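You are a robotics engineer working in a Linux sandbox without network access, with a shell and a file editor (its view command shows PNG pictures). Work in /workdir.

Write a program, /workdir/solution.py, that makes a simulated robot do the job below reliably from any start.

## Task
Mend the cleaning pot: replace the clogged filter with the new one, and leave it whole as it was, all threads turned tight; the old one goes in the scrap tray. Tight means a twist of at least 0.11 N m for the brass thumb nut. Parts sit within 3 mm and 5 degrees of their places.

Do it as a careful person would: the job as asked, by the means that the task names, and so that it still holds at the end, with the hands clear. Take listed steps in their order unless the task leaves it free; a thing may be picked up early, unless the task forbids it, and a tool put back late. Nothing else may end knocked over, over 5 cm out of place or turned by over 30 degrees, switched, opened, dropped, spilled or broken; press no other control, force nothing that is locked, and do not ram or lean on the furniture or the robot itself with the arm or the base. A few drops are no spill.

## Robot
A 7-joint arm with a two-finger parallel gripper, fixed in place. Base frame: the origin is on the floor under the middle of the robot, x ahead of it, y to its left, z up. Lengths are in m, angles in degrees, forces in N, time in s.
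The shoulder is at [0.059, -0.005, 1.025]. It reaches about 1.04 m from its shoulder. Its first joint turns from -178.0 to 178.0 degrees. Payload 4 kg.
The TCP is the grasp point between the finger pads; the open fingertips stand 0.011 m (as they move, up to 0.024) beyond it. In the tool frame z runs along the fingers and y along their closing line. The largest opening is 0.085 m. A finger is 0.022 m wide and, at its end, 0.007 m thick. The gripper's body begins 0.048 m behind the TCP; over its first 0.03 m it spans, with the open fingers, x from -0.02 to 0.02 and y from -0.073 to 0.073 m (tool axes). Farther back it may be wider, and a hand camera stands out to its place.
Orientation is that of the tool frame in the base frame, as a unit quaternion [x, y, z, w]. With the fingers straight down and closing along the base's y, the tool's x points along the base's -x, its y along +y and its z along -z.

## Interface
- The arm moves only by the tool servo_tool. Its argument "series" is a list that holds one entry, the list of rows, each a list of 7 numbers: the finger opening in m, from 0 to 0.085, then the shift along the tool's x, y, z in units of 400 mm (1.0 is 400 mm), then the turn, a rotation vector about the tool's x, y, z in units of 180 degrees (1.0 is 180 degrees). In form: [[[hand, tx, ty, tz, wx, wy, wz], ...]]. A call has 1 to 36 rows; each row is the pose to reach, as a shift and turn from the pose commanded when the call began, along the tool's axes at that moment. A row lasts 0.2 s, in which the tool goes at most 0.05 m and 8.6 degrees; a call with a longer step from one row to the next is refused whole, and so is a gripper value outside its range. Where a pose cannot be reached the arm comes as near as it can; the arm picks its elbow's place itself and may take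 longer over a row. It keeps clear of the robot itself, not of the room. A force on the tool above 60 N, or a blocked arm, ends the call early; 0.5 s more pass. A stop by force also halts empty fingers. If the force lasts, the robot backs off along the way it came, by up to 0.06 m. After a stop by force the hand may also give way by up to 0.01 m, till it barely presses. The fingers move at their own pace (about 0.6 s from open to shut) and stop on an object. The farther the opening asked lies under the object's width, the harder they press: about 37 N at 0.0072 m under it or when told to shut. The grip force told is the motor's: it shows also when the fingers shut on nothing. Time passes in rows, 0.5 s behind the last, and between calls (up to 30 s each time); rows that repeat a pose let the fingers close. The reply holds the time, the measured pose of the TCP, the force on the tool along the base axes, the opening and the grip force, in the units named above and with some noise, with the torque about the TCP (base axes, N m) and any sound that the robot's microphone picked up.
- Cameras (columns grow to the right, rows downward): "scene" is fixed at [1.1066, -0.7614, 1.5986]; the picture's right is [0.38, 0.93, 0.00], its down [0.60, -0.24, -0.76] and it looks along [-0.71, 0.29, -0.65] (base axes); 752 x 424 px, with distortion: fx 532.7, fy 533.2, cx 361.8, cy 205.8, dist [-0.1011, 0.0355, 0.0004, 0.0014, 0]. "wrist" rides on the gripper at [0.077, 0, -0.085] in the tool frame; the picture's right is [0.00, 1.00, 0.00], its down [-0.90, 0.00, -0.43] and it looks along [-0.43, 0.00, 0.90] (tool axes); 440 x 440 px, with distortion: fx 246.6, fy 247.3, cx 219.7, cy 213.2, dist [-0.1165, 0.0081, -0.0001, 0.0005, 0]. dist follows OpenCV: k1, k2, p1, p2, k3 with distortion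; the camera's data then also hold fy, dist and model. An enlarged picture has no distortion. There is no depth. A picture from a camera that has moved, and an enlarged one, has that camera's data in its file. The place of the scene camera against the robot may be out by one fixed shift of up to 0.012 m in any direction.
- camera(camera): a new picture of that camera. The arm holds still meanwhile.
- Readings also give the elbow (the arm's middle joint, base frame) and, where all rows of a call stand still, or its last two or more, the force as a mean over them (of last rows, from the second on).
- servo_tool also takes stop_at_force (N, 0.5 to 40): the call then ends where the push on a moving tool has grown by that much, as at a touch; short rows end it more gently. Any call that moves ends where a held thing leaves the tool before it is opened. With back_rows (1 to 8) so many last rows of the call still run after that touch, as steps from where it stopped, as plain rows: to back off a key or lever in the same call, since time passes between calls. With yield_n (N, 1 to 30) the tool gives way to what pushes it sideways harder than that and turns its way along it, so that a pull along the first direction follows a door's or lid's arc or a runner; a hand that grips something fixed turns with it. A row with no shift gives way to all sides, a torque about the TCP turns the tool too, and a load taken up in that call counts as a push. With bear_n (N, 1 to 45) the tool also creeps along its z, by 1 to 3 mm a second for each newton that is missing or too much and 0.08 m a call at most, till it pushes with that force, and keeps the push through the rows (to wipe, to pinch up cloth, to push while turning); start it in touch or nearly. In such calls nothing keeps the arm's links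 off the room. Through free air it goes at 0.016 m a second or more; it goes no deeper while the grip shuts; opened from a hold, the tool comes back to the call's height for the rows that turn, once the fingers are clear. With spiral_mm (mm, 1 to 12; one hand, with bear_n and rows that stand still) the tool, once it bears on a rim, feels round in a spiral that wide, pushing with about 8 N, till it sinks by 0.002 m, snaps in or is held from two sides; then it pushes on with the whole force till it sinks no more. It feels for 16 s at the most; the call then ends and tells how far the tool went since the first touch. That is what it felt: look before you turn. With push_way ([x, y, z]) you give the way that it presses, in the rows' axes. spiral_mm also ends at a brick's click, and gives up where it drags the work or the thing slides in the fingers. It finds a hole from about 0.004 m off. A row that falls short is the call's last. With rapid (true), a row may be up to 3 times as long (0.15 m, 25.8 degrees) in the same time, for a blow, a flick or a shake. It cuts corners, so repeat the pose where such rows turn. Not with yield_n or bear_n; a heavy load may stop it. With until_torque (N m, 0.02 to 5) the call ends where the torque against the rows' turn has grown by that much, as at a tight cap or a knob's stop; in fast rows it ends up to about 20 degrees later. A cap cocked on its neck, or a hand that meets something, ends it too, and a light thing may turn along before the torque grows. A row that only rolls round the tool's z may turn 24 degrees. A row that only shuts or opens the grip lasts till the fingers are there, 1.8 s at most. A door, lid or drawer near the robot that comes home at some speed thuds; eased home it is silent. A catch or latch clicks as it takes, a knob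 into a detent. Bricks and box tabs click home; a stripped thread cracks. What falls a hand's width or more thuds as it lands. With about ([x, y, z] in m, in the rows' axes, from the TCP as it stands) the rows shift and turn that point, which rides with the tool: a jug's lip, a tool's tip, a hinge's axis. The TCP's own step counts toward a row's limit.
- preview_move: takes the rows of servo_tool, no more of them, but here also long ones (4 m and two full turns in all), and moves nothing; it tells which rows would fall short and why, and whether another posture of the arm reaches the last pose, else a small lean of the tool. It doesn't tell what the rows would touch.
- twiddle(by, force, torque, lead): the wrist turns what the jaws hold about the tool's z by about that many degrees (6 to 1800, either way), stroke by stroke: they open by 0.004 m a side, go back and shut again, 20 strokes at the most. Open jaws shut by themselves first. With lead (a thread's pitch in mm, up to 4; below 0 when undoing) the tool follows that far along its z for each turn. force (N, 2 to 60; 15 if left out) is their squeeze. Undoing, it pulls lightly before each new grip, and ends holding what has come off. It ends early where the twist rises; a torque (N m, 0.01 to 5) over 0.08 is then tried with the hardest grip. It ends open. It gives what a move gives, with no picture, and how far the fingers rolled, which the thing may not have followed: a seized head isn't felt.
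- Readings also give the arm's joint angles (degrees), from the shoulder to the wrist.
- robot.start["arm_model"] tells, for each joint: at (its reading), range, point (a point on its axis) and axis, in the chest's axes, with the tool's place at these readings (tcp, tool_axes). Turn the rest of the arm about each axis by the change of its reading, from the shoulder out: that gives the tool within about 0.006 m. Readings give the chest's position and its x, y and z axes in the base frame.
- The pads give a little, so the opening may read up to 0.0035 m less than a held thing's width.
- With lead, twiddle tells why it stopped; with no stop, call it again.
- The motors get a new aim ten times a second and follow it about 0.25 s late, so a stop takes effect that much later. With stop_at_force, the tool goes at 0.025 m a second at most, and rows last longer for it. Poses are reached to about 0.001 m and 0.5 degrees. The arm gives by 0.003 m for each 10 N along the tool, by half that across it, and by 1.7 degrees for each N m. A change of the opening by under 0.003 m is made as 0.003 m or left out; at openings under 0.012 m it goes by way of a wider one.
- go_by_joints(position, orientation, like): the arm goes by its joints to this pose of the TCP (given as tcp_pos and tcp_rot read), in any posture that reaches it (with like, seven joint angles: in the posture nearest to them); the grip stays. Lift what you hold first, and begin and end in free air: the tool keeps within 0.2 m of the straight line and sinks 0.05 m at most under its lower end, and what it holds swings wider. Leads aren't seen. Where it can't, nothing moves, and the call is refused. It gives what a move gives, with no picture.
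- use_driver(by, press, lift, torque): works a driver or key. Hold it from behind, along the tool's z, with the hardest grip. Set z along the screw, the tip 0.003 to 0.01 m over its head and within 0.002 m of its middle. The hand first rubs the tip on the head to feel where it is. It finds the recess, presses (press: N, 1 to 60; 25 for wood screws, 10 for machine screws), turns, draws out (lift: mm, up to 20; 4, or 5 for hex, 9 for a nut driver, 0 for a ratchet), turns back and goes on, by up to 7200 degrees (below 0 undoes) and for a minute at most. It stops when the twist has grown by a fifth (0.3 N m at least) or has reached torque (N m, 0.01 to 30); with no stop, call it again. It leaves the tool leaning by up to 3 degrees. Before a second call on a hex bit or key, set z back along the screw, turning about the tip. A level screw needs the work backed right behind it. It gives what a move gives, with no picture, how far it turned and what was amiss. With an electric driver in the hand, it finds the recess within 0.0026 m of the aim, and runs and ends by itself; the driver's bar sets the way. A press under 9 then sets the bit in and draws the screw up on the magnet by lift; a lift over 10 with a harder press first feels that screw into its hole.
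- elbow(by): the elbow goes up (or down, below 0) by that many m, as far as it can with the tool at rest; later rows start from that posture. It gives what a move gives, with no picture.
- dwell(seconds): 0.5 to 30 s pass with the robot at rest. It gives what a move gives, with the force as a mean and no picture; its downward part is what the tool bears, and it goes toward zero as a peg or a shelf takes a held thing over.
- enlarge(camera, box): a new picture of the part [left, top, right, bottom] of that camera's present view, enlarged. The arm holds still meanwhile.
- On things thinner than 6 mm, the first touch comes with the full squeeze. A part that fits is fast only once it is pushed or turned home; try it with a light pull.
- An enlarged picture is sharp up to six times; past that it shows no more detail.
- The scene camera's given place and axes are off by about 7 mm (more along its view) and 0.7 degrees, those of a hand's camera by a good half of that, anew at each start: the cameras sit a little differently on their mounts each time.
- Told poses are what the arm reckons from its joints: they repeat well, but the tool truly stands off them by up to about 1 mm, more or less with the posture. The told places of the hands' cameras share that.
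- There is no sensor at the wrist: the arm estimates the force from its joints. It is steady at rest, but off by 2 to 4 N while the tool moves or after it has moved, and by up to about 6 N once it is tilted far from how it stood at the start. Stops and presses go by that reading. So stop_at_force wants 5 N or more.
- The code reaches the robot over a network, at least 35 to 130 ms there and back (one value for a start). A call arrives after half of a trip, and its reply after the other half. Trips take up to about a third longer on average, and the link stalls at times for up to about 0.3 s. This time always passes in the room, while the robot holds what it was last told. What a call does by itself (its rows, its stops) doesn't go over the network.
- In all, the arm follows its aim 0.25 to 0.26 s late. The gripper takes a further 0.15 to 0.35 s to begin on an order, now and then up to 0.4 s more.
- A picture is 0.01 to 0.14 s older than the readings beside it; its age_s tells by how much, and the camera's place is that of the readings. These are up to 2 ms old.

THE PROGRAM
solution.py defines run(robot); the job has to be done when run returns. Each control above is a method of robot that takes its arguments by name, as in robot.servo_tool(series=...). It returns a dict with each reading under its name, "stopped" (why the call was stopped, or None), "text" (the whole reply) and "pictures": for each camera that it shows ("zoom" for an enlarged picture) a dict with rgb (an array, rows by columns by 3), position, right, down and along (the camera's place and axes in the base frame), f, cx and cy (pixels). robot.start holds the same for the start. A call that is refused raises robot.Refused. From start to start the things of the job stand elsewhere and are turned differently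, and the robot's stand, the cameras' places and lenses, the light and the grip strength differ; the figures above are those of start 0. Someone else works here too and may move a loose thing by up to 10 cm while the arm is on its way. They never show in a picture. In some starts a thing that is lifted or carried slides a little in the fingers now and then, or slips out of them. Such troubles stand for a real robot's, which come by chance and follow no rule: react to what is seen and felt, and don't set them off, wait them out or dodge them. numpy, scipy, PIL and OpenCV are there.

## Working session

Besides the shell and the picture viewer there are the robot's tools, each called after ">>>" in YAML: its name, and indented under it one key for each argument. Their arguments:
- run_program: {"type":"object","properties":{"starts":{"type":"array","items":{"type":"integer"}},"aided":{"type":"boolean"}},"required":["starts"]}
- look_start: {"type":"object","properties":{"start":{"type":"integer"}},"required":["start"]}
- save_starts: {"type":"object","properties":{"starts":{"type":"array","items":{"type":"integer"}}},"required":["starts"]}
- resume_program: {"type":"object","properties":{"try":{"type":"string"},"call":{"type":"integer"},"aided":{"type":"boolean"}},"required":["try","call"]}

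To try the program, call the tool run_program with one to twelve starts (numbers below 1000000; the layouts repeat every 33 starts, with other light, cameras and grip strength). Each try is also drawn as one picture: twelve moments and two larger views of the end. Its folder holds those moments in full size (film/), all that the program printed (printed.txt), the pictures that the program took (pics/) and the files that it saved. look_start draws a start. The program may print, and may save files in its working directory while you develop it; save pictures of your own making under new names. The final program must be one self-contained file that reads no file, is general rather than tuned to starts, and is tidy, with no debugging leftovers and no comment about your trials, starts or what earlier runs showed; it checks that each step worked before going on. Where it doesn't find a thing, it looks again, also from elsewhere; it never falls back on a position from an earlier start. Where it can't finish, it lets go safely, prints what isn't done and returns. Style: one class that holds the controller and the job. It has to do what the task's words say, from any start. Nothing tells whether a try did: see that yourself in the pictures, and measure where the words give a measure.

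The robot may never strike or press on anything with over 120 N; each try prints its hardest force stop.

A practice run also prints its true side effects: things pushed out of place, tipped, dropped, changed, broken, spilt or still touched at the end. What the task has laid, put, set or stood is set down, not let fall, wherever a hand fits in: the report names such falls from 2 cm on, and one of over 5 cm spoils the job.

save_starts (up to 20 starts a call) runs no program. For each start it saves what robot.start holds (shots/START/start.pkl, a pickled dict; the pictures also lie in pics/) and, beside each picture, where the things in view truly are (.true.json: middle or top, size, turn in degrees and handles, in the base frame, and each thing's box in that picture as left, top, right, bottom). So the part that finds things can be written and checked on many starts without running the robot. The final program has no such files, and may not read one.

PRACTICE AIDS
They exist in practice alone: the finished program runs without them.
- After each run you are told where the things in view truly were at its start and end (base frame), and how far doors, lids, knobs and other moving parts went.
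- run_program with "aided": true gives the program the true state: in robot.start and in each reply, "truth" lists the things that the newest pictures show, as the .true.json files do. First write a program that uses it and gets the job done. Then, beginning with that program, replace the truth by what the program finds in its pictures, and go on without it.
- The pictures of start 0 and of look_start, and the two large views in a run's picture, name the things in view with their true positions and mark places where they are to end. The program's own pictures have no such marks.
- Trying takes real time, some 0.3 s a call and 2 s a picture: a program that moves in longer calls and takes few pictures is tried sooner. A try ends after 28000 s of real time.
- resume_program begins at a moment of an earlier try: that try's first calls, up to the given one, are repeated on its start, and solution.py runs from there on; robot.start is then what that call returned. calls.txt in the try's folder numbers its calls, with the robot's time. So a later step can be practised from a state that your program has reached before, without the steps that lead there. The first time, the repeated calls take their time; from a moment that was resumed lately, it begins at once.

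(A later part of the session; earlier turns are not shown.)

```bash
cd /workdir && cat dev/tail.py && cat dev/show.py && cat dev/lib.py && ls runs | tail -20
```

```text
# ======== dev
import pickle, sys, time, traceback
np.set_printoptions(suppress=True, precision=2, linewidth=200)
class Dev(PotMender):
    def __init__(self, robot):
        self.log = []; self.t0 = time.time(); self.n = 0
        super().__init__(robot)
    def p(self, *a): print('%6.1f' % self.state['clock'], *a)
    def caller(self, k=2): return '<'.join(f.name for f in traceback.extract_stack()[-1 - k:-5 - k:-1] if f.name not in ('<lambda>', 'persist', 'mend', '<listcomp>'))
    def keep(self, pic, tag):
        if pic is not None:
            pic['id'] = len(self.log); self.log.append(dict(tag=tag, pic={k: v for k, v in pic.items() if k not in ('brass', 'blue', 'dark', 'any')}, fits=[], truth=self.robot.truth, mount=self.mount.copy(), table=self.table, pot=self.pot, tray=(self.tray, self.tray_turn), r={k: v for k, v in self.state.items() if k not in ('pictures', 'truth')}))
        return pic
    def snap(self, c): return self.keep(super().snap(c), 'snap ' + self.caller())
    def look(self, *a, **k): return self.keep(super().look(*a, **k), self.caller())
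    def fit(self, picture, shape, guess, *a, **k):
        s = super().fit(picture, shape, guess, *a, **k); c = self.caller()
        if not c.startswith('recognise'):
            self.p('  fit', picture['id'], c, 'd', (s.base - guess) * 1000, 'q %.2f' % s.quality); self.mark(s, shape)
        return s
    def mark(self, s, shape):
        P = self.contour(s.picture, shape, s.base, s.axis)[1]
        self.log[s.picture['id']]['fits'].append((self.project(s.picture, s.base + P), s.pixels))
    def recognise(self, picture, part, spot, reach, **k):
        s = super().recognise(picture, part, spot, reach)
        if picture is not None: self.log[picture['id']]['rec'] = (part.name, spot, reach)
        self.p('  recognise', picture and picture['id'], part.name, spot * 1000, s and (s.base * 1000, s.axis, 'q %.2f' % s.quality), self.true(part))
        if s: self.mark(s, part.outline)
        return s
    def true(self, part):
        for t in self.robot.truth or []:
            if t['name'].endswith(part.name) and 'centre' in t: return 'TRUE', t['centre'], t['yaw'], t['tilt']
        return ''
    def learn_mount(self, v):
        super().learn_mount(v); self.p('  mount', self.mount[:3] * 1000, np.degrees(self.mount[3:]), 'pot', self.pot * 1000)
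    def twiddle(self, by, **k):
        r = super().twiddle(by, **k); self.p('  twiddle', by, k, r, self.state.get('fingers rolled'), self.state['tcp_pos'], 'j7', self.state['joint angles'][6], [(t['yaw'], t['tilt']) for t in self.robot.truth or [] if t['name'] == 'cleaning pot']); return r
    def send(self, rows, **o):
        try: super().send(rows, **o)
        finally:
            s = self.state
            if s['stopped'] or 'heard' in s['text'] or 'reach' in s['text']: self.p('  stop', self.caller(), s['tcp_pos'], s['force'], (s['stopped'] or '')[:60], [l for l in s['text'].split('\n') if 'heard' in l or 'reach' in l or 'went' in l])
    def settle(self, position, axes):
        t = self.state['clock']; super().settle(position, axes); self.p('  settle', self.caller(), (position - self.position) * 1000, '%.1fs' % (self.state['clock'] - t))
    def take_note(self, part, base, axis):
        super().take_note(part, base, axis); self.p('  held', part.name, self.held.base * 1000, self.held.axis, self.state['opening'])
    def plan_grasp(self, part, seen):
        p, a = super().plan_grasp(part, seen); t, l = self.attitude(p, a); self.p('  plan', p * 1000, 'turn %.0f' % t, 'lean', l); return p, a
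    def persist(self, name, step):
        self.p('STEP', name, 'real %.0f' % (time.time() - self.t0)); return super().persist(name, step)
class Spy:
    def __init__(self, robot): self.robot = robot; self.start = robot.start; self.Refused = robot.Refused; self.truth = robot.start.get('truth')
    def __getattr__(self, name):
        def call(**k):
            r = getattr(self.robot, name)(**k)
            if r.get('truth'): self.truth = r['truth']
            return r
        return call
def job(m): m.mend()
def run(robot):
    o = sys.stdout; sys.stdout = open('log.txt', 'w', buffering=1); m = Dev(Spy(robot))
    try: job(m)
    except Exception: traceback.print_exc(file=sys.stdout)
    finally:
        sys.stdout = o; pickle.dump(m.log, open('log.pkl', 'wb'))
        for l in open('log.txt'):
            if l.startswith(('Setback', 'Not done', 'The pot', 'Traceback')): print(l.strip()[:150])
from lib import *
cols, size, sel = int(sys.argv[1]), int(sys.argv[2]), sys.argv[3]; ims = []; names = []
for run in sys.argv[4:]:
    for j, e in enumerate(load(run.rstrip('/').split('/')[-1])):
        ok = sel == 'all' or any((s[0].isdigit() and int(s.split('-')[0]) <= j <= int(s.split('-')[-1])) or (not s[0].isdigit() and s in e['tag']) for s in sel.split(','))
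        if ok:
            im = e['pic']['rgb'].copy()
            for a, b in e.get('fits', []): dots(im, a, (255, 0, 0)); dots(im, b, (0, 255, 0))
            ims.append(im); names.append(run.split('start')[-1] + ' #%d ' % j + e['tag'][:40])
sheet(ims, cols, size, names=names)
import pickle, time, sys, json, glob, types
from PIL import Image, ImageDraw
exec(open('/workdir/src/main.py').read())
np.set_printoptions(suppress=True, precision=2, linewidth=200)
def mk(i):
    s = pickle.load(open(f'/workdir/shots/{i}/start.pkl', 'rb'))
    return PotMender(types.SimpleNamespace(start=s, Refused=KeyError))
def truth(i): return {t['name']: np.array(t.get('centre', t.get('top'))) for t in json.load(open(f'/workdir/shots/{i}/pics/000_scene.true.json'))['things']}
def load(run):
    L = pickle.load(open(f'/workdir/runs/{run}/log.pkl', 'rb'))
    for e in L:
        e['pic'].setdefault('camera', 'scene' if e['pic']['rgb'].shape[1] == 752 else 'wrist')
        e['T'] = {t['name']: t for t in e['truth'] or []}
    return L
def dots(im, P, c):
    for u in P: cv2.circle(im, tuple(np.round(u).astype(int).tolist()), 1, c, -1)
def draw(v, s, shape, im=None):
    im = s.picture['rgb'].copy() if im is None else im
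    dots(im, v.project(s.picture, s.base + v.contour(s.picture, shape, s.base, s.axis)[1]), (255, 0, 0)); dots(im, s.pixels, (0, 255, 0))
    return im
def sheet(ims, cols, size=440, out='/workdir/pics/s.png', names=None):
    W = Image.new('RGB', (cols * size, (len(ims) + cols - 1) // cols * size))
    for j, a in enumerate(ims):
        im = Image.fromarray(a); k = size / max(im.size); im = im.resize((int(im.size[0] * k), int(im.size[1] * k)), Image.LANCZOS)
        if names: ImageDraw.Draw(im).text((3, 3), names[j], fill='red')
        W.paste(im, (j % cols * size, j // cols * size))
    W.save(out)
012_start9
013_start1
013_start14
013_start9
014_start0
014_start10
014_start11
014_start12
014_start15
014_start16
014_start3
014_start4
014_start5
014_start6
014_start7
014_start8
015_start2
015_start28
015_start3
015_start7
```

```bash
cd /workdir && sed -n 695,802p src/main.py
```

```text
            ring = np.maximum(1 - np.abs(distance - radius) / CELL, 0)
            inward = (-offsets / np.maximum(distance, CELL) * ring / ring.sum()).astype(np.float32)
            rising = self.directions(dark, 0.5)
            score = score + sum(cv2.filter2D(rising[..., k], -1, inward[..., k]) for k in (0, 1))
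        score *= np.clip((self.blur(dark, 0.024, 0.036) - self.blur(dark, 0.06, 0.09)) / 4, 0, 1)
        if GUARD in self.fitted:
            blue = self.plan(picture, self.tone(picture, 'blue'), cells, GUARD.seat + 0.012)[0]
            score *= np.clip(self.blur(blue, 0.0, 0.018) - self.blur(blue, 0.05, 0.07), 0, 1)
        score *= covered & self.in_range(cells)
        return [self.on_table(cells[index]) for index in self.peaks(score, 0.6, 2, 0.04)]

    def tray_score(self, picture, cells):
        """How well the tray's rim fits round each cell, and at what turn."""
        dark, covered = self.plan(picture, self.tone(picture, 'dark'), cells, 0.017)
        x, y = np.moveaxis(self.directions(dark, 0.33), -1, 0)
        offsets, scores, turns = self.grid([0, 0], 0.08), [], np.arange(0, 180, 5)
        for turn in np.radians(turns):
            cos, sin = np.cos(turn), np.sin(turn)
            along, across = np.abs(offsets @ [cos, sin]), np.abs(offsets @ [-sin, cos])
            ends = np.exp(-((along - TRAY_HALF[0]) / CELL) ** 2) * (across < TRAY_HALF[1] - 0.007)
            sides = np.exp(-((across - TRAY_HALF[1]) / CELL) ** 2) * (along < TRAY_HALF[0] - 0.007)
            lengthwise = (x * x - y * y) * np.cos(2 * turn) + 2 * x * y * np.sin(2 * turn)
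            scores.append(cv2.filter2D(lengthwise.astype(np.float32), -1, (ends / ends.sum() - sides / sides.sum()) / 2))
        return np.max(scores, 0) * covered, turns[np.argmax(scores, 0)]

    def part_spots(self, picture, part, near):
        """Small things of the part's tone on the table, the likeliest first."""
        cells = self.grid(near, 0.5)
        things = [self.post(self.pot, 0.052, 0.09), self.post(self.pot + 0.09 * UP, 0.03, 0.045),
                  np.vstack([self.tray_rim(), self.tray_rim() + 0.018 * UP])]
        things += [self.post(place, 0.016, 0.03) for other, place in self.places.items()
                   if other is not part and other not in self.fitted]
        clear, covered = self.plan(picture, self.unhidden(picture, things), cells, 0.012)
        tone = part.outline[0].tone
        values = self.plan(picture, self.tone(picture, 'dark' if tone == 'any' else tone), cells, 0.012)[0]
        bare = self.bare(picture, cells)
        if tone == 'any':
            values = np.linalg.norm(self.directions(values, 0.6), axis=-1)
        elif bare.any():
            values = np.clip((values - np.median(values[bare])) / 5, 0, 1)
        values = values * clear * covered
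        score = self.blur(values, 0.0, 0.014) - self.blur(values, 0.026, 0.04)
        score *= np.clip(2 * self.blur(bare, 0.026, 0.05), 0, 1) * self.in_range(cells)
        score *= 1 - np.linalg.norm(cells - near[:2], axis=-1)
        return [self.on_table(cells[index]) for index in self.peaks(score, 0.1, 3, 0.03)]

    # ------------------------------------------------------------------ exact places from close pictures

    def stack(self, with_nut=True):
        """The edges of the pot's lid, and of the guard and nut while they are on it."""
        parts = [part for part in (GUARD, NUT)[:1 + with_nut] if part in self.fitted]
        return (LID, *(edge._replace(low=edge.low + part.seat, high=edge.high + part.seat)
                       for part in parts for edge in part.face))

    def recognise(self, picture, part, spot, reach, wait=True):
        """How the part lies on the surface within reach of the spot, or None if it isn't there."""
        if picture is None:
            return None
        guesses = []
        for tilt, count in ((0, 1), (45, 12), (90, 18), (180, 1)):
            for heading in np.arange(count) * 360 / count:
                axis = Rotation.from_euler('yz', [tilt, heading], degrees=True).apply(UP)
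                base = self.resting_base(part, spot, axis)
                guesses.append((*self.sweep(picture, part.outline, base, axis, reach), axis))
        guesses = guesses[:1] + guesses[-1:] + sorted(guesses[1:-1], key=lambda guess: -guess[0])[:5]
        fits = [self.fit(picture, part.outline, base, axis, 0.002, 0.002, 15 if abs(axis[2]) < 0.9 else 0)
                for _, base, axis in guesses]
        seen = max(fits, key=lambda fit: fit.evidence + 8 * (abs(fit.axis[2]) > 0.99) + 4 * (abs(fit.axis[2]) < 0.15))
        if seen.quality < 0.6:
            return None
        if seen.axis[2] > 0.99 and part is not OLD:
            return self.fit(picture, part.face, np.array([*seen.base[:2], spot[2]]), reach=0.003)
        return seen

    def contour(self, picture, shape, base, axis):
        """Tones, points (from the base) and outward picture normals of the shape's visible edges."""
        view = self.camera_pose(picture)[0] - base
        rise = view @ axis
        distance = np.linalg.norm(view - rise * axis)
        ahead = (view - rise * axis) / distance
        aside = np.cross(axis, ahead)
        circle = np.radians(np.arange(-177.5, 180, 5.0))
        rows = []
        for tone, radius, low, high, side in shape:
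            graze = np.arccos(min(radius / distance, 1.0))
            near = np.abs(circle) < graze
            if low == high:
                arcs = [(circle[{'near': np.abs(circle) < np.pi / 2, 'far': ~near, 'all': near | True}[side]], high)]
            else:
                arcs = [(circle[near != (rise > high)], high), (circle[near != (rise < low)], low)]
                flank = np.arange(low + 0.001, high, 0.0015) if distance > 2 * radius else []
                rows += [(tone, radius, angle, height, 1) for angle in (-graze, graze) for height in flank]
            rows += [(tone, radius, angle, height, 0) for angles, height in arcs for angle in angles]
        tones, radii, angles, heights, straight = map(np.array, zip(*rows))
        out = np.outer(np.cos(angles), ahead) + np.outer(np.sin(angles), aside)
        along = np.where(straight[:, None], axis, np.cross(axis, out))
        points = radii[:, None] * out + np.outer(heights, axis)
        sight = (view - points) / np.linalg.norm(view - points, axis=1, keepdims=True)
        probes = points[:, None] + sight[:, None] * np.arange(0.001, 0.04, 0.0015)[:, None]
        level = probes @ axis
        off_axis = np.linalg.norm(probes - level[..., None] * axis, axis=-1)
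        visible = np.ones(len(points), bool)
        for edge in shape:
            visible &= ~((off_axis < edge.radius - 0.0005) & (level > edge.low + 0.0005)
                         & (level < edge.high - 0.0005)).any(1)
        pixels = self.project(picture, base + points)
        normals = (self.project(picture, base + points + 1e-4 * along) - pixels)[:, ::-1] * [1, -1]
        normals /= np.linalg.norm(normals, axis=1, keepdims=True) + 1e-12
```

```bash
cd /workdir && cut -c1-230 runs/015_start2/log.txt
```

```text
   0.0 STEP measure the pot real 0
   5.4   fit 1 confirm<search<find_pot<study_pot d [-0.58  2.16  1.95] q 0.87
  10.3   fit 2 view_pot<study_pot d [ 4.5  -6.63  1.42] q 0.92
  19.0   fit 3 view_pot<study_pot d [7.92 1.78 1.86] q 0.87
  24.0   fit 4 view_pot<study_pot d [ 0.11 -0.32  1.78] q 0.91
  24.0   mount [-2.08 -3.99 -0.15] [ 0.01 -0.31 -0.18] pot [ 371.03 -549.99  740.  ]
  29.0   stop move<study_pot [0.3713, -0.55, 0.8976] [-1.6, 3.2, 2.3] stopped in row 14: the force on the tool changed by as much  []
  31.2   mount [-2.08 -4.08  0.03] [ 0.01 -0.31 -0.18] pot [ 371.03 -549.99  739.8 ]
  34.0   fit 5 view_pot<study_pot d [-0.03 -0.15 -0.15] q 0.88
  39.0   fit 6 view_pot<study_pot d [-0.03 -0.2  -0.32] q 0.92
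  39.0   mount [-2.1  -3.89 -0.14] [ 0.07 -0.31 -0.08] pot [ 371.03 -550.03  739.8 ]
  39.0 STEP find the scrap tray real 37
  46.6 STEP find the new filter real 45
  46.6   recognise 10 new filter [ 343.03 -466.03  739.8 ] None ('TRUE', [0.378, -0.633, 0.753], -79.0, 0)
  46.6   recognise 11 new filter [ 211.03 -538.03  739.8 ] None ('TRUE', [0.378, -0.633, 0.753], -79.0, 0)
  46.6   recognise 12 new filter [ 287.03 -520.03  739.8 ] (array([ 292.4 , -529.19,  748.82]), array([-0.7 , -0.01,  0.71]), 'q 0.61') ('TRUE', [0.378, -0.633, 0.753], -79.0, 0)
  53.0   recognise 13 new filter [ 283.29 -529.33  739.8 ] None ('TRUE', [0.378, -0.633, 0.753], -79.0, 0)
  57.3   recognise 15 new filter [ 379.03 -628.03  739.8 ] (array([ 378.21, -632.56,  739.8 ]), array([0., 0., 1.]), 'q 0.97') ('TRUE', [0.378, -0.633, 0.753], -79.0, 0)
  59.8   recognise 16 new filter [ 387.03 -308.03  739.8 ] None ('TRUE', [0.378, -0.633, 0.753], -79.0, 0)
  62.5   recognise 17 new filter [ 243.03 -306.03  739.8 ] None ('TRUE', [0.378, -0.633, 0.753], -79.0, 0)
  66.4   recognise 18 new filter [ 378.21 -632.56  739.8 ] (array([ 377.73, -632.28,  739.8 ]), array([0., 0., 1.]), 'q 0.98') ('TRUE', [0.378, -0.633, 0.753], -79.0, 0)
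  66.4 STEP take the thumb nut off real 76
  70.3   fit 19 confirm<search<find_pot<on_stud d [-0.13  0.26  0.15] q 0.88
  71.8   fit 20 track_pot<on_stud<find<take d [-0.1  -0.08  0.  ] q 0.85
  71.8   fit 20 on_stud<find<take<put_aside d [ 0.19  0.09 -2.5 ] q 0.97
  73.1   fit 21 track_pot<on_stud<centre_on_nut<unscrew d [0.01 0.01 0.  ] q 0.84
  73.1   fit 21 on_stud<centre_on_nut<unscrew<take d [ 0.17  0.11 -2.67] q 0.98
  77.4   settle centre_on_nut<unscrew<take<put_aside [0.19 0.27 0.83] 0.0s
  78.5   fit 22 track_pot<on_stud<centre_on_nut<unscrew d [ 0.04 -0.31  0.  ] q 0.73
  78.5   fit 22 on_stud<centre_on_nut<unscrew<take d [ 0.19  0.16 -2.93] q 0.98
  78.5   settle centre_on_nut<unscrew<take<put_aside [ 0.24 -0.2   0.07] 0.0s
 138.7   twiddle -720 {'force': 15}  -720.0 [0.3712, -0.5502, 0.8862] j7 165.8 [(-175.0, 0)]
 139.8   fit 23 track_pot<on_stud<centre_on_nut<unscrew d [0.45 0.26 0.  ] q 0.67
 139.8   fit 23 on_stud<centre_on_nut<unscrew<take d [-0.5  -0.08 -1.14] q 0.99
 143.2   settle centre_on_nut<unscrew<take<put_aside [-0.1   0.23 -0.84] 3.4s
 212.4   twiddle -720 {'force': 15}  -720.0 [0.3709, -0.5509, 0.8887] j7 140.7 [(-175.0, 0)]
 213.5   fit 24 track_pot<on_stud<centre_on_nut<unscrew d [-0.06 -0.09  0.  ] q 0.70
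 213.5   fit 24 on_stud<centre_on_nut<unscrew<take d [-0.56  0.09  1.12] q 0.99
 214.5   settle centre_on_nut<unscrew<take<put_aside [-0.02 -0.09 -0.28] 1.0s
 284.8   twiddle -720 {'force': 15}  -720.0 [0.3711, -0.5501, 0.8914] j7 141.0 [(-175.0, 0)]
 285.9   fit 25 track_pot<on_stud<centre_on_nut<unscrew d [0.49 0.28 0.  ] q 0.73
 285.9   fit 25 on_stud<centre_on_nut<unscrew<take d [-0.47  0.05  3.03] q 0.99
 286.9   settle centre_on_nut<unscrew<take<put_aside [-0.25  0.25 -0.27] 1.0s
 330.3   twiddle -720 {'force': 15} it has come off its thread and is still held -381.0 [0.3714, -0.5509, 0.8959] j7 159.9 [(-7.0, 0)]
 331.4   held thumb nut [ 0.19 -0.2  26.5 ] [-0.01  0.01 -1.  ] 0.026
 338.5   fit 28 check_hold<set_down<park<put_aside d [ 0.45  0.1  -1.25] q 0.92
 338.5   held thumb nut [ 0.63 -0.37 27.74] [-0.01  0.01 -1.  ] 0.0256
 346.7   stop move<set_down<park<put_aside [0.3434, -0.4082, 0.767] [-2.4, 2.2, 1.1] stopped in row 12: the force on the tool changed by as much  []
 349.3 STEP take the guard off real 434
 353.9   fit 29 confirm<search<find_pot<on_stud d [-0.15 -1.37  2.07] q 0.79
 355.1   fit 30 track_pot<on_stud<find<take d [-0.34  0.6   0.  ] q 0.93
 355.1   fit 30 on_stud<find<take<put_aside d [ 0.09 -0.33 -1.78] q 1.00
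 355.1   plan [ 371.33 -550.8   864.02] turn 0 lean [ 0.  0. -0.]
 361.2   fit 31 grasp<take<put_aside d [-0.01 -0.11  0.  ] q 0.89
 361.2   settle grasp<take<put_aside [ 0.22 -0.12  0.52] 0.0s
 362.8   held guard [ 0.19 -0.34 34.38] [ 0.  0. -1.] 0.036
 368.6   fit 34 check_hold<set_down<park<put_aside d [-0.07  0.66 -0.94] q 0.93
 368.6   held guard [-0.46 -0.52 35.31] [ 0.  0. -1.] 0.036
 376.7   stop move<set_down<park<put_aside [0.2493, -0.4789, 0.7754] [-1.0, 1.1, 1.4] stopped in row 11: the force on the tool changed by as much  []
 379.3 STEP put the clogged filter in the scrap tray real 466
 383.6   fit 35 confirm<search<find_pot<on_stud d [ 0.54 -0.24  0.41] q 0.89
 384.9   fit 36 track_pot<on_stud<find<take d [-0.24  0.3   0.  ] q 0.88
 384.9   fit 36 on_stud<find<take<scrap_filter d [-0.11 -0.37 -1.83] q 1.00
 384.9   plan [ 371.43 -550.79  860.97] turn 0 lean [ 0.  0. -0.]
 391.0   fit 37 grasp<take<scrap_filter d [-0.15  0.08  0.  ] q 0.58
 391.0   settle grasp<take<scrap_filter [0.18 0.29 0.27] 0.0s
 392.6   held clogged filter [-0.27 -0.23 31.63] [ 0. -0. -1.] 0.0264
 401.7   fit 39 check_hold<set_down<scrap_filter d [ 0.31  1.35 -1.33] q 1.00
 401.7   held clogged filter [-1.61 -0.59 32.97] [ 0. -0. -1.] 0.0264
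 409.4   stop move<set_down<scrap_filter [0.0864, -0.6, 0.7765] [-2.6, 0.2, 1.8] stopped in row 11: the force on the tool changed by as much  []
 415.4   recognise 40 clogged filter [  87.03 -598.03  743.8 ] (array([  86.57, -598.7 ,  743.23]), array([0., 0., 1.]), 'q 0.90') ('TRUE', [0.087, -0.599, 0.757], -35.0, 0)
 415.4 STEP fit the new filter real 508
 419.5   recognise 41 new filter [ 377.73 -632.28  739.8 ] (array([ 377.89, -632.31,  739.8 ]), array([0., 0., 1.]), 'q 0.97') ('TRUE', [0.378, -0.633, 0.753], -79.0, 0)
 419.5   plan [ 377.89 -632.31  771.8 ] turn 0 lean [ 0. -0.  0.]
 427.2   fit 42 grasp<take<take_upright<fit_on d [0.3 0.3 0. ] q 0.95
 428.2   settle grasp<take<take_upright<fit_on [0.08 0.29 0.6 ] 1.0s
 429.8   held new filter [-0.36 -0.46 31.4 ] [-0.    0.01 -1.  ] 0.0264
 435.2   fit 43 track_pot<hover_with_part<thread_on<fit_on d [0.29 0.02 0.  ] q 0.92
 435.2   fit 43 check_hold<hover_with_part<thread_on<fit_on d [0.45 0.04 0.34] q 0.98
 435.2   held new filter [-0.18 -0.88 31.06] [-0.    0.01 -1.  ] 0.0264
 437.3   settle thread_on<fit_on [-0.14 -0.03 -0.44] 0.9s
 443.7   stop move<thread_on<fit_on [0.371, -0.5508, 0.859] [-2.4, 1.6, 3.6] stopped in row 4: the force on the tool changed by as much a []
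 444.8   fit 44 check_hold<thread_on<fit_on d [ 2.03 -3.64  3.34] q 0.62
 444.8   held new filter [ 4.   -0.88 27.74] [-0.    0.01 -1.  ] 0.0264
 449.0   fit 45 track_pot<on_stud<fit_on d [-0.4   0.03  0.  ] q 0.85
 449.0   fit 45 on_stud<fit_on d [ 0.19 -0.28 -2.65] q 0.76
 449.0 STEP fit the guard real 545
 452.8   recognise 46 guard [ 249.24 -478.48  739.8 ] (array([ 249.15, -478.38,  739.8 ]), array([0., 0., 1.]), 'q 0.85') ('TRUE', [0.249, -0.479, 0.755], -16.0, 0)
 452.8   plan [ 249.15 -478.38  774.8 ] turn 0 lean [ 0. -0.  0.]
 461.1   fit 47 grasp<take<take_upright<fit_on d [0.37 0.12 0.  ] q 0.96
 462.1   settle grasp<take<take_upright<fit_on [0.12 0.34 0.5 ] 1.0s
 464.1   held guard [-0.24 -0.05 34.7 ] [-0.01 -0.   -1.  ] 0.036
 469.3   fit 48 track_pot<hover_with_part<thread_on<fit_on d [ 0.11 -0.12  0.  ] q 0.92
 469.3   fit 48 check_hold<hover_with_part<thread_on<fit_on d [ 0.06  0.57 -0.72] q 0.76
 469.3   held guard [-0.71 -0.39 35.42] [-0.01 -0.   -1.  ] 0.036
 475.7   settle thread_on<fit_on [-0.26  0.12  0.72] 3.4s
 478.4   stop move<thread_on<fit_on [0.3716, -0.5512, 0.8637] [-2.0, 2.8, 1.8] stopped in row 11: the force on the tool changed by as much  []
 479.5   fit 49 check_hold<thread_on<fit_on d [ 0.88 -0.97  1.21] q 0.90
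 479.5   held guard [ 0.56 -0.67 34.21] [-0.01 -0.   -1.  ] 0.036
 483.5   fit 50 track_pot<on_stud<fit_on d [ 0.11 -0.37  0.  ] q 0.89
 483.5   fit 50 on_stud<fit_on d [ 0.01  0.01 -3.07] q 0.95
 483.5 STEP screw the thumb nut tight real 587
 487.6   recognise 51 thumb nut [ 343.72 -407.7   739.8 ] (array([ 344.01, -408.46,  739.8 ]), array([0., 0., 1.]), 'q 0.99') ('TRUE', [0.344, -0.408, 0.748], 65.0, 0)
 487.6   plan [ 344.01 -408.46  766.3 ] turn 30 lean [ 0. -0.  0.]
 496.0   fit 52 grasp<take<take_upright<screw_nut d [0.15 0.43 0.  ] q 1.00
 496.0   settle grasp<take<take_upright<screw_nut [ 0.26  0.16 -0.2 ] 0.0s
 497.6   held thumb nut [ 0.18 -0.33 26.6 ] [ 0.    0.01 -1.  ] 0.0264
 502.9   fit 53 track_pot<hover_with_part<thread_on<screw_nut d [0.09 0.17 0.  ] q 0.90
 502.9   fit 53 check_hold<hover_with_part<thread_on<screw_nut d [-0.41  1.42 -0.69] q 0.97
 502.9   held thumb nut [-1.26 -0.67 27.29] [ 0.    0.01 -1.  ] 0.0264
 506.7   settle thread_on<screw_nut [-0.43  0.17  0.09] 2.5s
 508.4   stop move<thread_on<screw_nut [0.3724, -0.5526, 0.8935] [-3.3, 1.0, 3.0] stopped in row 5: the force on the tool changed by as much a []
 509.5   fit 54 check_hold<thread_on<screw_nut d [ 0.48 -0.71  0.6 ] q 0.93
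 509.5   held thumb nut [-0.41 -0.74 26.69] [ 0.    0.01 -1.  ] 0.0264
 509.5   fit 54 check_hold<thread_on<screw_nut d [ 0. -0.  0.] q 0.93
 509.5   held thumb nut [-0.4  -0.74 26.7 ] [ 0.    0.01 -1.  ] 0.0264
 509.5   fit 54 track_pot<thread_on<screw_nut d [-0.01  0.05  0.  ] q 0.63
 513.0   settle thread_on<screw_nut [-0.03  0.14 -0.  ] 1.6s
 514.6   stop move<thread_on<screw_nut [0.3713, -0.5509, 0.8902] [-0.7, 1.0, 3.0] stopped in row 5: the force on the tool changed by as much a []
 515.8   fit 55 check_hold<thread_on<screw_nut d [0.16 0.07 0.14] q 0.93
 515.8   held thumb nut [-0.38 -0.91 26.55] [ 0.    0.01 -1.  ] 0.0264
 538.3   twiddle 360 {'torque': 0.2}  360.0 [0.3709, -0.5509, 0.8894] j7 -160.3 [(-7.0, 0)]
 539.4   fit 56 track_pot<on_stud<centre_on_nut<screw_nut d [ 0.19 -0.28  0.  ] q 0.72
 539.4   fit 56 on_stud<centre_on_nut<screw_nut d [-0.44  0.11  1.62] q 1.00
 552.5   settle centre_on_nut<screw_nut [-0.23  0.48  0.12] 13.1s
 602.7   twiddle 720 {'torque': 0.2}  720.0 [0.3715, -0.5504, 0.8875] j7 -23.2 [(-7.0, 0)]
 603.8   fit 57 track_pot<on_stud<centre_on_nut<screw_nut d [-0.26 -0.28  0.  ] q 0.74
 603.8   fit 57 on_stud<centre_on_nut<screw_nut d [0.08 0.13 0.25] q 1.00
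 604.8   settle centre_on_nut<screw_nut [-0.08  0.32 -0.15] 1.0s
 664.2   twiddle 720 {'torque': 0.2}  720.0 [0.3715, -0.5507, 0.8859] j7 -23.3 [(-7.0, 0)]
 665.3   fit 58 track_pot<on_stud<centre_on_nut<screw_nut d [0.16 0.16 0.  ] q 0.72
 665.3   fit 58 on_stud<centre_on_nut<screw_nut d [ 0.16  0.14 -1.52] q 1.00
 668.0   settle centre_on_nut<screw_nut [ 0.17 -0.02 -0.22] 2.7s
 708.8   twiddle 720 {'torque': 0.2} the twist at the wrist rose to the torque asked for 369.0 [0.3714, -0.5511, 0.8857] j7 10.5 [(-8.0, 0)]
 709.9   fit 59 track_pot<on_stud<centre_on_nut<screw_nut d [-0.11 -0.11  0.  ] q 0.73
 709.9   fit 59 on_stud<centre_on_nut<screw_nut d [ 0.24  0.27 -2.84] q 0.99
 710.9   settle centre_on_nut<screw_nut [ 0.34 -0.1  -0.04] 1.0s
 723.1   twiddle 20 {'torque': 0.2} the twist at the wrist rose to the torque asked for 0.0 [0.3714, -0.551, 0.8847] j7 3.8 [(-8.0, 0)]
 724.2   fit 60 track_pot<on_stud<centre_on_nut<screw_nut d [0.11 0.26 0.  ] q 0.74
 724.2   fit 60 on_stud<centre_on_nut<screw_nut d [ 0.18  0.19 -2.78] q 0.97
 730.1   settle centre_on_nut<screw_nut [-0.31 -0.72 -0.98] 5.9s
 730.1 STEP clear the hand real 904
The pot is mended and the clogged filter lies in the scrap tray.
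```

```bash
cd /workdir && for s in 3 7 28; do echo == $s; grep -E "twiddle|STEP|Setback|centre_on" runs/015_start$s/log.txt | grep -v "  fit" | cut -c1-220; done
```

```text
== 3
   0.0 STEP measure the pot real 0
  38.0 STEP find the scrap tray real 36
  45.3 STEP find the new filter real 43
  53.1 STEP take the thumb nut off real 57
  66.4   settle centre_on_nut<unscrew<take<put_aside [-0.28  0.21 -0.27] 2.3s
  67.4   settle centre_on_nut<unscrew<take<put_aside [-0.02  0.23 -0.5 ] 0.0s
 128.2   twiddle -720 {'force': 15}  -720.0 [0.1533, -0.3657, 0.8875] j7 139.0 [(131.0, 0)]
 130.7   settle centre_on_nut<unscrew<take<put_aside [ 0.14  0.3  -0.33] 1.5s
 200.8   twiddle -720 {'force': 15}  -720.0 [0.1531, -0.3654, 0.8893] j7 115.3 [(131.0, 0)]
 202.8   settle centre_on_nut<unscrew<take<put_aside [ 0.19  0.09 -0.53] 0.9s
 272.9   twiddle -720 {'force': 15}  -720.0 [0.1531, -0.3655, 0.8913] j7 115.7 [(131.0, 0)]
 276.3   settle centre_on_nut<unscrew<take<put_aside [-0.5  -0.32  0.08] 2.4s
 297.8   twiddle -720 {'force': 15} it has come off its thread and is still held -260.0 [0.1527, -0.3645, 0.8961] j7 172.6 [(131.0, 0)]
 318.5 STEP take the guard off real 411
 348.1 STEP put the clogged filter in the scrap tray real 446
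 383.8 STEP fit the new filter real 485
 420.3 STEP fit the guard real 531
 453.7 STEP screw the thumb nut tight real 570
 510.2   twiddle 360 {'torque': 0.2}  360.0 [0.1539, -0.365, 0.8905] j7 -135.2 [(131.0, 0)]
 514.4   settle centre_on_nut<screw_nut [0.27 0.07 0.31] 3.0s
 573.2   twiddle 720 {'torque': 0.2}  720.0 [0.1547, -0.365, 0.8886] j7 -111.8 [(131.0, 0)]
 574.3   settle centre_on_nut<screw_nut [-0.04  0.06 -0.99] 0.0s
 633.0   twiddle 720 {'torque': 0.2}  720.0 [0.1545, -0.3646, 0.8868] j7 -111.5 [(131.0, 0)]
 636.4   settle centre_on_nut<screw_nut [-0.02 -0.32  0.34] 2.4s
 677.0   twiddle 720 {'torque': 0.2} the twist at the wrist rose to the torque asked for 376.0 [0.1548, -0.3652, 0.8846] j7 -80.5 [(124.0, 0)]
 679.7   settle centre_on_nut<screw_nut [ 0.25  0.22 -0.01] 1.6s
 691.5   twiddle 20 {'torque': 0.2} the twist at the wrist rose to the torque asked for 1.0 [0.1546, -0.365, 0.8845] j7 -82.8 [(121.0, 0)]
 692.5   settle centre_on_nut<screw_nut [ 0.15 -0.12 -0.01] 0.0s
 692.5 STEP clear the hand real 906
== 7
   0.0 STEP measure the pot real 0
  37.5 STEP find the scrap tray real 37
  48.5 STEP find the new filter real 50
  56.1 STEP take the thumb nut off real 64
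  67.5   settle centre_on_nut<unscrew<take<put_aside [-0.06 -0.11 -0.07] 0.0s
  70.2   settle centre_on_nut<unscrew<take<put_aside [-0.23  0.2  -0.12] 1.7s
 130.3   twiddle -720 {'force': 15}  -720.0 [0.1709, -0.5959, 0.888] j7 163.2 [(-159.0, 0)]
 133.6   settle centre_on_nut<unscrew<take<put_aside [-0.15 -0.08 -0.42] 2.2s
 202.4   twiddle -720 {'force': 15}  -720.0 [0.171, -0.5964, 0.8883] j7 140.5 [(-159.0, 0)]
 205.1   settle centre_on_nut<unscrew<take<put_aside [ 0.21 -0.17 -0.15] 1.6s
 274.6   twiddle -720 {'force': 15}  -720.0 [0.172, -0.5957, 0.8912] j7 141.9 [(-159.0, 0)]
 278.2   settle centre_on_nut<unscrew<take<put_aside [ 0.01 -0.56 -0.02] 2.6s
 341.2   twiddle -720 {'force': 15}  -391.0 [0.1747, -0.5947, 0.8908] j7 168.7 [(-132.0, 0)]
 345.2   settle centre_on_nut<unscrew<take<put_aside [-0.15  0.14 -0.17] 2.9s
 423.8   twiddle -720 {'force': 35}  -460.0 [0.1743, -0.5962, 0.8928] j7 69.1 [(-35.0, 0)]
 425.7   settle centre_on_nut<unscrew<take<put_aside [-0.15 -0.05  0.46] 0.9s
 441.9   twiddle -720 {'force': 35} it has come off its thread and is still held -111.0 [0.1736, -0.5965, 0.8956] j7 167.9 [(21.0, 0)]
 461.4 STEP take the guard off real 606
 491.2 STEP put the clogged filter in the scrap tray real 647
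 529.2 STEP fit the new filter real 689
 598.4 STEP fit the guard real 788
 628.5 STEP screw the thumb nut tight real 827
 682.5   twiddle 360 {'torque': 0.2}  360.0 [0.1742, -0.5963, 0.8895] j7 -155.9 [(19.0, 0)]
 695.9   settle centre_on_nut<screw_nut [-0.54  0.24  0.6 ] 12.3s
 745.0   twiddle 720 {'torque': 0.2}  720.0 [0.1748, -0.5969, 0.8881] j7 -20.2 [(19.0, 0)]
 746.1   settle centre_on_nut<screw_nut [ 0.15  0.22 -0.46] 0.0s
 806.5   twiddle 720 {'torque': 0.2}  720.0 [0.1742, -0.5973, 0.8868] j7 -20.9 [(19.0, 0)]
 809.9   settle centre_on_nut<screw_nut [-0.11  0.12  0.06] 2.3s
 851.6   twiddle 720 {'torque': 0.2} the twist at the wrist rose to the torque asked for 369.0 [0.1752, -0.5969, 0.8854] j7 11.5 [(19.0, 0)]
 855.7   settle centre_on_nut<screw_nut [-0.25  0.37 -0.01] 3.1s
 867.4   twiddle 20 {'torque': 0.2} the twist at the wrist rose to the torque asked for 0.0 [0.1748, -0.5973, 0.8845] j7 10.7 [(17.0, 0)]
 871.0   settle centre_on_nut<screw_nut [-0.41 -0.38 -0.05] 2.6s
 871.0 STEP clear the hand real 1167
== 28
   0.0 STEP measure the pot real 0
  39.2 STEP find the scrap tray real 35
  46.4 STEP find the new filter real 43
  54.7 STEP take the thumb nut off real 56
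  67.0   settle centre_on_nut<unscrew<take<put_aside [-0.07 -0.36 -0.2 ] 0.8s
  69.9   settle centre_on_nut<unscrew<take<put_aside [-0.25 -0.11 -0.57] 1.9s
 142.4   twiddle -720 {'force': 15}  -720.0 [0.3878, -0.5681, 0.8872] j7 3.5 [(172.0, 0)]
 146.0   settle centre_on_nut<unscrew<take<put_aside [ 0.01 -0.36 -0.46] 2.6s
 219.7   twiddle -720 {'force': 15}  -720.0 [0.3882, -0.5681, 0.888] j7 3.9 [(172.0, 0)]
 225.2   settle centre_on_nut<unscrew<take<put_aside [-0.23 -0.51 -0.61] 4.4s
 297.5   twiddle -720 {'force': 15}  -720.0 [0.388, -0.5673, 0.8913] j7 4.4 [(172.0, 0)]
 298.6   settle centre_on_nut<unscrew<take<put_aside [ 0.15  0.16 -0.53] 0.0s
 308.1   twiddle -720 {'force': 15} it has come off its thread and is still held -170.0 [0.3878, -0.5672, 0.8963] j7 161.2 [(172.0, 0)]
 327.7 STEP take the guard off real 425
 363.3 STEP put the clogged filter in the scrap tray real 463
 400.6 STEP fit the new filter real 510
Setback (fit the new filter): the new filter is no longer where it was
 481.8 STEP fit the guard real 607
 515.2 STEP screw the thumb nut tight real 650
 573.2   twiddle 360 {'torque': 0.2}  360.0 [0.388, -0.5677, 0.8893] j7 4.4 [(172.0, 0)]
 575.2   settle centre_on_nut<screw_nut [ 0.05  0.29 -0.12] 0.9s
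 634.8   twiddle 720 {'torque': 0.2}  720.0 [0.3882, -0.5676, 0.8884] j7 3.2 [(172.0, 0)]
 635.9   settle centre_on_nut<screw_nut [ 0.17  0.32 -0.53] 0.0s
 695.3   twiddle 720 {'torque': 0.2}  720.0 [0.3882, -0.5682, 0.8868] j7 2.4 [(172.0, 0)]
 697.4   settle centre_on_nut<screw_nut [ 0.29 -0.25  0.04] 1.0s
 737.1   twiddle 720 {'torque': 0.2} the twist at the wrist rose to the torque asked for 363.0 [0.3878, -0.5677, 0.8851] j7 -12.2 [(172.0, 0)]
 738.2   settle centre_on_nut<screw_nut [ 0.08  0.3  -0.36] 0.0s
 750.1   twiddle 20 {'torque': 0.2} the twist at the wrist rose to the torque asked for 1.0 [0.3878, -0.5676, 0.8851] j7 -13.7 [(172.0, 0)]
 751.2   settle centre_on_nut<screw_nut [ 0.04  0.28 -0.34] 0.0s
 751.2 STEP clear the hand real 975
```

```bash
cd /workdir && ls runs/015_start7 runs/015_start7/film; grep -n twiddle runs/015_start7/calls.txt | cut -c1-250; ls runs; cat dev/base.py | head -150
```

```text
runs/015_start7:
calls.txt
film
film.png
log.pkl
log.txt
pics
printed.txt
solution.py

runs/015_start7/film:
00_0s.png
01_15s.png
02_36s.png
03_49s.png
04_61s.png
05_202s.png
06_341s.png
07_469s.png
08_533s.png
09_625s.png
10_745s.png
11_873s.png
56:56 130.3 s twiddle
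61:61 202.4 s twiddle
66:66 274.6 s twiddle
72:72 341.2 s twiddle
78:78 423.8 s twiddle
82:82 441.9 s twiddle
261:261 682.5 s twiddle
269:269 745.0 s twiddle
272:272 806.5 s twiddle
278:278 851.6 s twiddle
285:285 867.4 s twiddle
002_start1
004_start0
005_start0
006_start0
007_start0
008_start0
009_start0
010_start0
011_start1
011_start14
011_start2
011_start21
011_start28
011_start9
012_start1
012_start14
012_start21
012_start9
013_start1
013_start14
013_start9
014_start0
014_start10
014_start11
014_start12
014_start15
014_start16
014_start3
014_start4
014_start5
014_start6
014_start7
014_start8
015_start2
015_start28
015_start3
015_start7
import numpy as np, cv2, pickle, time
from scipy.spatial.transform import Rotation as Rot
UP = np.array([0, 0, 1.0])

def frame(yaw, lean=(0, 0)):
    """Tool axes: fingers down, turned by yaw, tips leaning toward the horizontal vector lean (degrees)."""
    tilt = Rot.from_rotvec([lean[1], -lean[0], 0], degrees=True)
    return (tilt * Rot.from_euler('z', yaw, degrees=True)).as_matrix() @ np.diag([-1.0, 1.0, -1.0])

def wrap(a): return (a + 180) % 360 - 180

class B:
    def __init__(s, robot):
        s.robot = robot; s.r = robot.start; s.hand = min(s.r['opening'], 0.085)
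        s.sh = np.array([0.06, 0, 1.025]); s.log = []
    def note(s, r):
        if 'tcp_pos' in r: s.r = r
        return r
    @property
    def p(s): return np.array(s.r['tcp_pos'])
    @property
    def R(s): return Rot.from_quat(s.r['tcp_rot']).as_matrix()
    def heading(s, p): return np.degrees(np.arctan2(p[1] - s.sh[1], p[0] - s.sh[0]))
    def att(s):
        z = s.R[:, 2]; h = np.hypot(z[0], z[1])
        lean = z[:2] / max(h, 1e-9) * np.degrees(np.arctan2(h, -z[2]))
        M = frame(0, lean).T @ s.R
        yaw = -np.degrees(np.arctan2(M[1, 0], M[0, 0]))
        guess = s.r['joint angles'][6] + s.heading(s.p) + 180
        return guess + wrap(yaw - guess), lean
    def reach(s, p, lean):
        out = (p - s.sh)[:2]; out = out / np.linalg.norm(out); lean = np.array(lean, float)
        for k in range(280):
            l = lean + out * k * 0.25
            if np.linalg.norm(p - 0.3095 * frame(0, l)[:, 2] - s.sh) <= 0.729: break
        return l
    def show(s, tag):
        r = s.r; y, l = s.att()
        print('==', tag, 't', r['clock'], 'p', r['tcp_pos'], 'yaw %.1f' % y, 'lean', l.round(2), 'F', r.get('mean force', r['force']), 'T', r['ft_torque'], 'o', r['opening'], r['grip_force'], 'q4,7', r['joint angles'][3], r['joint angles'][6],
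              ' | '.join(l for l in r['text'].split('\n') if not l.startswith(('chest', 'elbow', 'joint', 'clock', 'tcp', 'force', 'mean f', 'ft_', 'opening', 'grip_f'))))
    def move(s, p, yaw=None, lean=(0, 0), hand=None, step=0.04, hold=0, turn=8.0, **kw):
        if hand is not None: s.hand = hand
        p = np.array(p, float); p0 = s.p; y0, l0 = s.att(); yaw = y0 if yaw is None else yaw
        l1 = s.reach(p, lean)
        n = max(1, int(np.ceil(max(np.linalg.norm(p - p0) / step, (abs(yaw - y0) + np.linalg.norm(l1 - l0)) / turn))))
        poses = []
        for k in np.arange(1, n + 1) / n:
            q = p0 + (p - p0) * k
            poses.append((q, frame(y0 + (yaw - y0) * k, s.reach(q, l0 + (l1 - l0) * k))))
        poses += [poses[-1]] * hold
        P, R = s.p, s.R
        while poses:
            rows = []
            for q, M in poses[:36]:
                w = Rot.from_matrix(R.T @ M).as_rotvec(degrees=True)
                if np.linalg.norm(w) > 165: break
                rows.append([s.hand, *(R.T @ (q - P) / 0.4), *(w / 180)])
            s.note(s.robot.servo_tool(series=[[[float(x) for x in r] for r in rows]], **kw))
            if s.r['stopped'] or 'out of reach' in s.r['text']: break
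            P, R = poses[len(rows) - 1]; poses = poses[len(rows):]
        return s.r
    def grip(s, w, n=1):
        s.hand = w
        return s.note(s.robot.servo_tool(series=[[[w, 0, 0, 0, 0, 0, 0]] * n]))
    def proj(s, pic, P):
        d = np.array(P) - pic['position']
        x, y, z = d @ pic['right'], d @ pic['down'], d @ pic['along']
        x /= z; y /= z; r2 = x*x+y*y; k = pic.get('dist', [0]*5)
        g = 1 + k[0]*r2 + k[1]*r2*r2
        return np.array([pic['cx'] + pic['f']*x*g, pic['cy'] + pic.get('fy', pic['f'])*y*g])
    def keep(s, tag, r):
        s.log.append(dict(tag=tag, pic=list(r['pictures'].values())[0], truth=r.get('truth'), r={k: v for k, v in s.r.items() if k != 'pictures'}))
        pickle.dump(s.log, open('log.pkl', 'wb'))
        return r
    def cam(s, tag, cam='wrist'): return s.keep(tag, s.robot.camera(camera=cam))
    def zoom(s, tag, P, half, cam='wrist'):
        if cam == 'wrist':
            R = s.R
            pic = dict(f=246.6, fy=247.3, cx=219.7, cy=213.2, dist=[-0.1165, 0.0081], position=s.p + R @ [0.077, 0, -0.085], right=R @ [0, 1, 0], down=R @ [-0.9031, 0, -0.4294], along=R @ [-0.4294, 0, 0.9031]); W = H = 440
        else: pic = s.robot.start['pictures'].get('scene') or s.robot.camera(camera='scene')['pictures']['scene']; W, H = 752, 424
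        u, v = s.proj(pic, P); h = half * pic['f'] / np.linalg.norm(np.array(P) - pic['position'])
        box = [int(np.clip(u-h, 0, W-20)), int(np.clip(v-h, 0, H-20)), int(np.clip(u+h, 20, W)), int(np.clip(v+h, 20, H))]
        return s.keep(tag, s.robot.enlarge(camera=cam, box=box))
    def things(s, r, names=('nut', 'guard', 'filter', 'pot')):
        for t in r.get('truth', []):
            if any(t['name'].endswith(n) for n in names): print('     ', t['name'], t.get('centre'), t.get('yaw'), t.get('tilt'))
        return {t['name']: t for t in r.get('truth', [])}
    def fine(s, p, yaw, lean=(0, 0), tol=0.00035):
        for i in range(5):
            e = np.array(p) - s.p
            if np.hypot(*e[:2]) < tol and abs(e[2]) < 0.001: break
            s.move(s.p + e * (1 if np.linalg.norm(e) > 0.002 else 0.6), yaw, lean, hold=1)
    def roll(s, by, dz=0, **kw):
        n = int(np.ceil(abs(by) / 20))
        rows = [[s.hand, 0, 0, dz * k / n / 0.4, 0, 0, by * k / n / 180] for k in range(1, n + 1)]
        return s.note(s.robot.servo_tool(series=[rows], **kw))
```

```bash
cd /workdir && for r in 007_start0 008_start0 009_start0 010_start0 011_start1 012_start9 013_start1; do echo "=== $r"; grep -iE "twiddle|pot " runs/$r/printed.txt runs/$r/log.txt 2>/dev/null | cut -d: -f2- | cut -c1-330 | head -14; done
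```

```text
=== 007_start0
      cleaning pot [0.335, -0.637, 0.803] -129.0 0 [0.74, 0.867]
      cleaning pot [0.335, -0.637, 0.803] -129.0 0 [0.74, 0.867]
=== 008_start0
=== 009_start0
=== 010_start0
      cleaning pot [0.335, -0.637, 0.803] -129.0 0 [0.74, 0.867]
      cleaning pot [0.335, -0.637, 0.803] -129.0 0 [0.74, 0.867]
      cleaning pot [0.335, -0.637, 0.803] -129.0 0 [0.74, 0.867]
=== 011_start1
      cleaning pot [0.29, -0.44, 0.803] -173.0 0
=== 012_start9
=== 013_start1
      cleaning pot [0.29, -0.44, 0.803] -172.0 0
      cleaning pot [0.29, -0.44, 0.803] -172.0 0
      cleaning pot [0.29, -0.44, 0.803] -172.0 0
      cleaning pot [0.29, -0.44, 0.803] -174.0 0
      cleaning pot [0.29, -0.44, 0.803] -175.0 0
      cleaning pot [0.291, -0.441, 0.803] 169.0 0
      cleaning pot [0.29, -0.442, 0.803] 147.0 0
      cleaning pot [0.29, -0.443, 0.803] 122.0 0
      cleaning pot [0.29, -0.443, 0.803] 122.0 0
      cleaning pot [0.29, -0.443, 0.803] 122.0 0
      cleaning pot [0.29, -0.443, 0.803] 122.0 0
```

```bash
cd /workdir/dev && grep -E "fit|settle|twiddle" ../runs/015_start7/log.txt | sed -n 8,42p | cut -c1-200; python show.py 4 400 14-25 ../runs/015_start7
```

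```text
  61.8   fit 17 track_pot<on_stud<find<take d [-0.09 -0.27  0.  ] q 0.85
  61.8   fit 17 on_stud<find<take<put_aside d [ 0.06  0.16 -2.78] q 0.94
  63.0   fit 18 track_pot<on_stud<centre_on_nut<unscrew d [0.01 0.03 0.  ] q 0.84
  63.0   fit 18 on_stud<centre_on_nut<unscrew<take d [ 0.08  0.15 -2.87] q 0.95
  67.5   settle centre_on_nut<unscrew<take<put_aside [-0.06 -0.11 -0.07] 0.0s
  68.5   fit 19 track_pot<on_stud<centre_on_nut<unscrew d [-0.01  0.34  0.  ] q 0.72
  68.5   fit 19 on_stud<centre_on_nut<unscrew<take d [ 0.11  0.21 -3.12] q 1.00
  70.2   settle centre_on_nut<unscrew<take<put_aside [-0.23  0.2  -0.12] 1.7s
 130.3   twiddle -720 {'force': 15}  -720.0 [0.1709, -0.5959, 0.888] j7 163.2 [(-159.0, 0)]
 131.4   fit 20 track_pot<on_stud<centre_on_nut<unscrew d [ 0.03 -0.15  0.  ] q 0.73
 131.4   fit 20 on_stud<centre_on_nut<unscrew<take d [-0.24  0.09 -1.22] q 0.99
 133.6   settle centre_on_nut<unscrew<take<put_aside [-0.15 -0.08 -0.42] 2.2s
 202.4   twiddle -720 {'force': 15}  -720.0 [0.171, -0.5964, 0.8883] j7 140.5 [(-159.0, 0)]
 203.5   fit 21 track_pot<on_stud<centre_on_nut<unscrew d [ 0.61 -0.1   0.  ] q 0.72
 203.5   fit 21 on_stud<centre_on_nut<unscrew<take d [-0.39  0.1   0.95] q 1.00
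 205.1   settle centre_on_nut<unscrew<take<put_aside [ 0.21 -0.17 -0.15] 1.6s
 274.6   twiddle -720 {'force': 15}  -720.0 [0.172, -0.5957, 0.8912] j7 141.9 [(-159.0, 0)]
 275.6   fit 22 track_pot<on_stud<centre_on_nut<unscrew d [0.7 0.1 0. ] q 0.71
 275.6   fit 22 on_stud<centre_on_nut<unscrew<take d [-0.38  0.11  2.98] q 1.00
 278.2   settle centre_on_nut<unscrew<take<put_aside [ 0.01 -0.56 -0.02] 2.6s
 341.2   twiddle -720 {'force': 15}  -391.0 [0.1747, -0.5947, 0.8908] j7 168.7 [(-132.0, 0)]
 342.3   fit 23 track_pot<on_stud<centre_on_nut<unscrew d [2.31 0.2  0.  ] q 0.75
 342.3   fit 23 on_stud<centre_on_nut<unscrew<take d [0.25 0.1  2.93] q 0.99
 345.2   settle centre_on_nut<unscrew<take<put_aside [-0.15  0.14 -0.17] 2.9s
 423.8   twiddle -720 {'force': 35}  -460.0 [0.1743, -0.5962, 0.8928] j7 69.1 [(-35.0, 0)]
 424.8   fit 24 track_pot<on_stud<centre_on_nut<unscrew d [-0.17 -0.39  0.  ] q 0.76
 424.8   fit 24 on_stud<centre_on_nut<unscrew<take d [-0.09 -0.09  3.16] q 0.98
 425.7   settle centre_on_nut<unscrew<take<put_aside [-0.15 -0.05  0.46] 0.9s
 441.9   twiddle -720 {'force': 35} it has come off its thread and is still held -111.0 [0.1736, -0.5965, 0.8956] j7 167.9 [(21.0, 0)]
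 451.1   fit 27 check_hold<set_down<park<put_aside d [-0.15  2.13 -0.75] q 0.98
 465.3   fit 28 confirm<search<find_pot<on_stud d [-0.42 -1.48  1.51] q 0.92
 466.4   fit 29 track_pot<on_stud<find<take d [-0.14  0.54  0.  ] q 0.93
 466.4   fit 29 on_stud<find<take<put_aside d [ 0.02 -0.36 -1.79] q 1.00
 471.9   fit 30 grasp<take<put_aside d [-0.18 -0.23  0.  ] q 0.84
 472.8   settle grasp<take<put_aside [-0.19 -0.18  0.61] 0.9s
```

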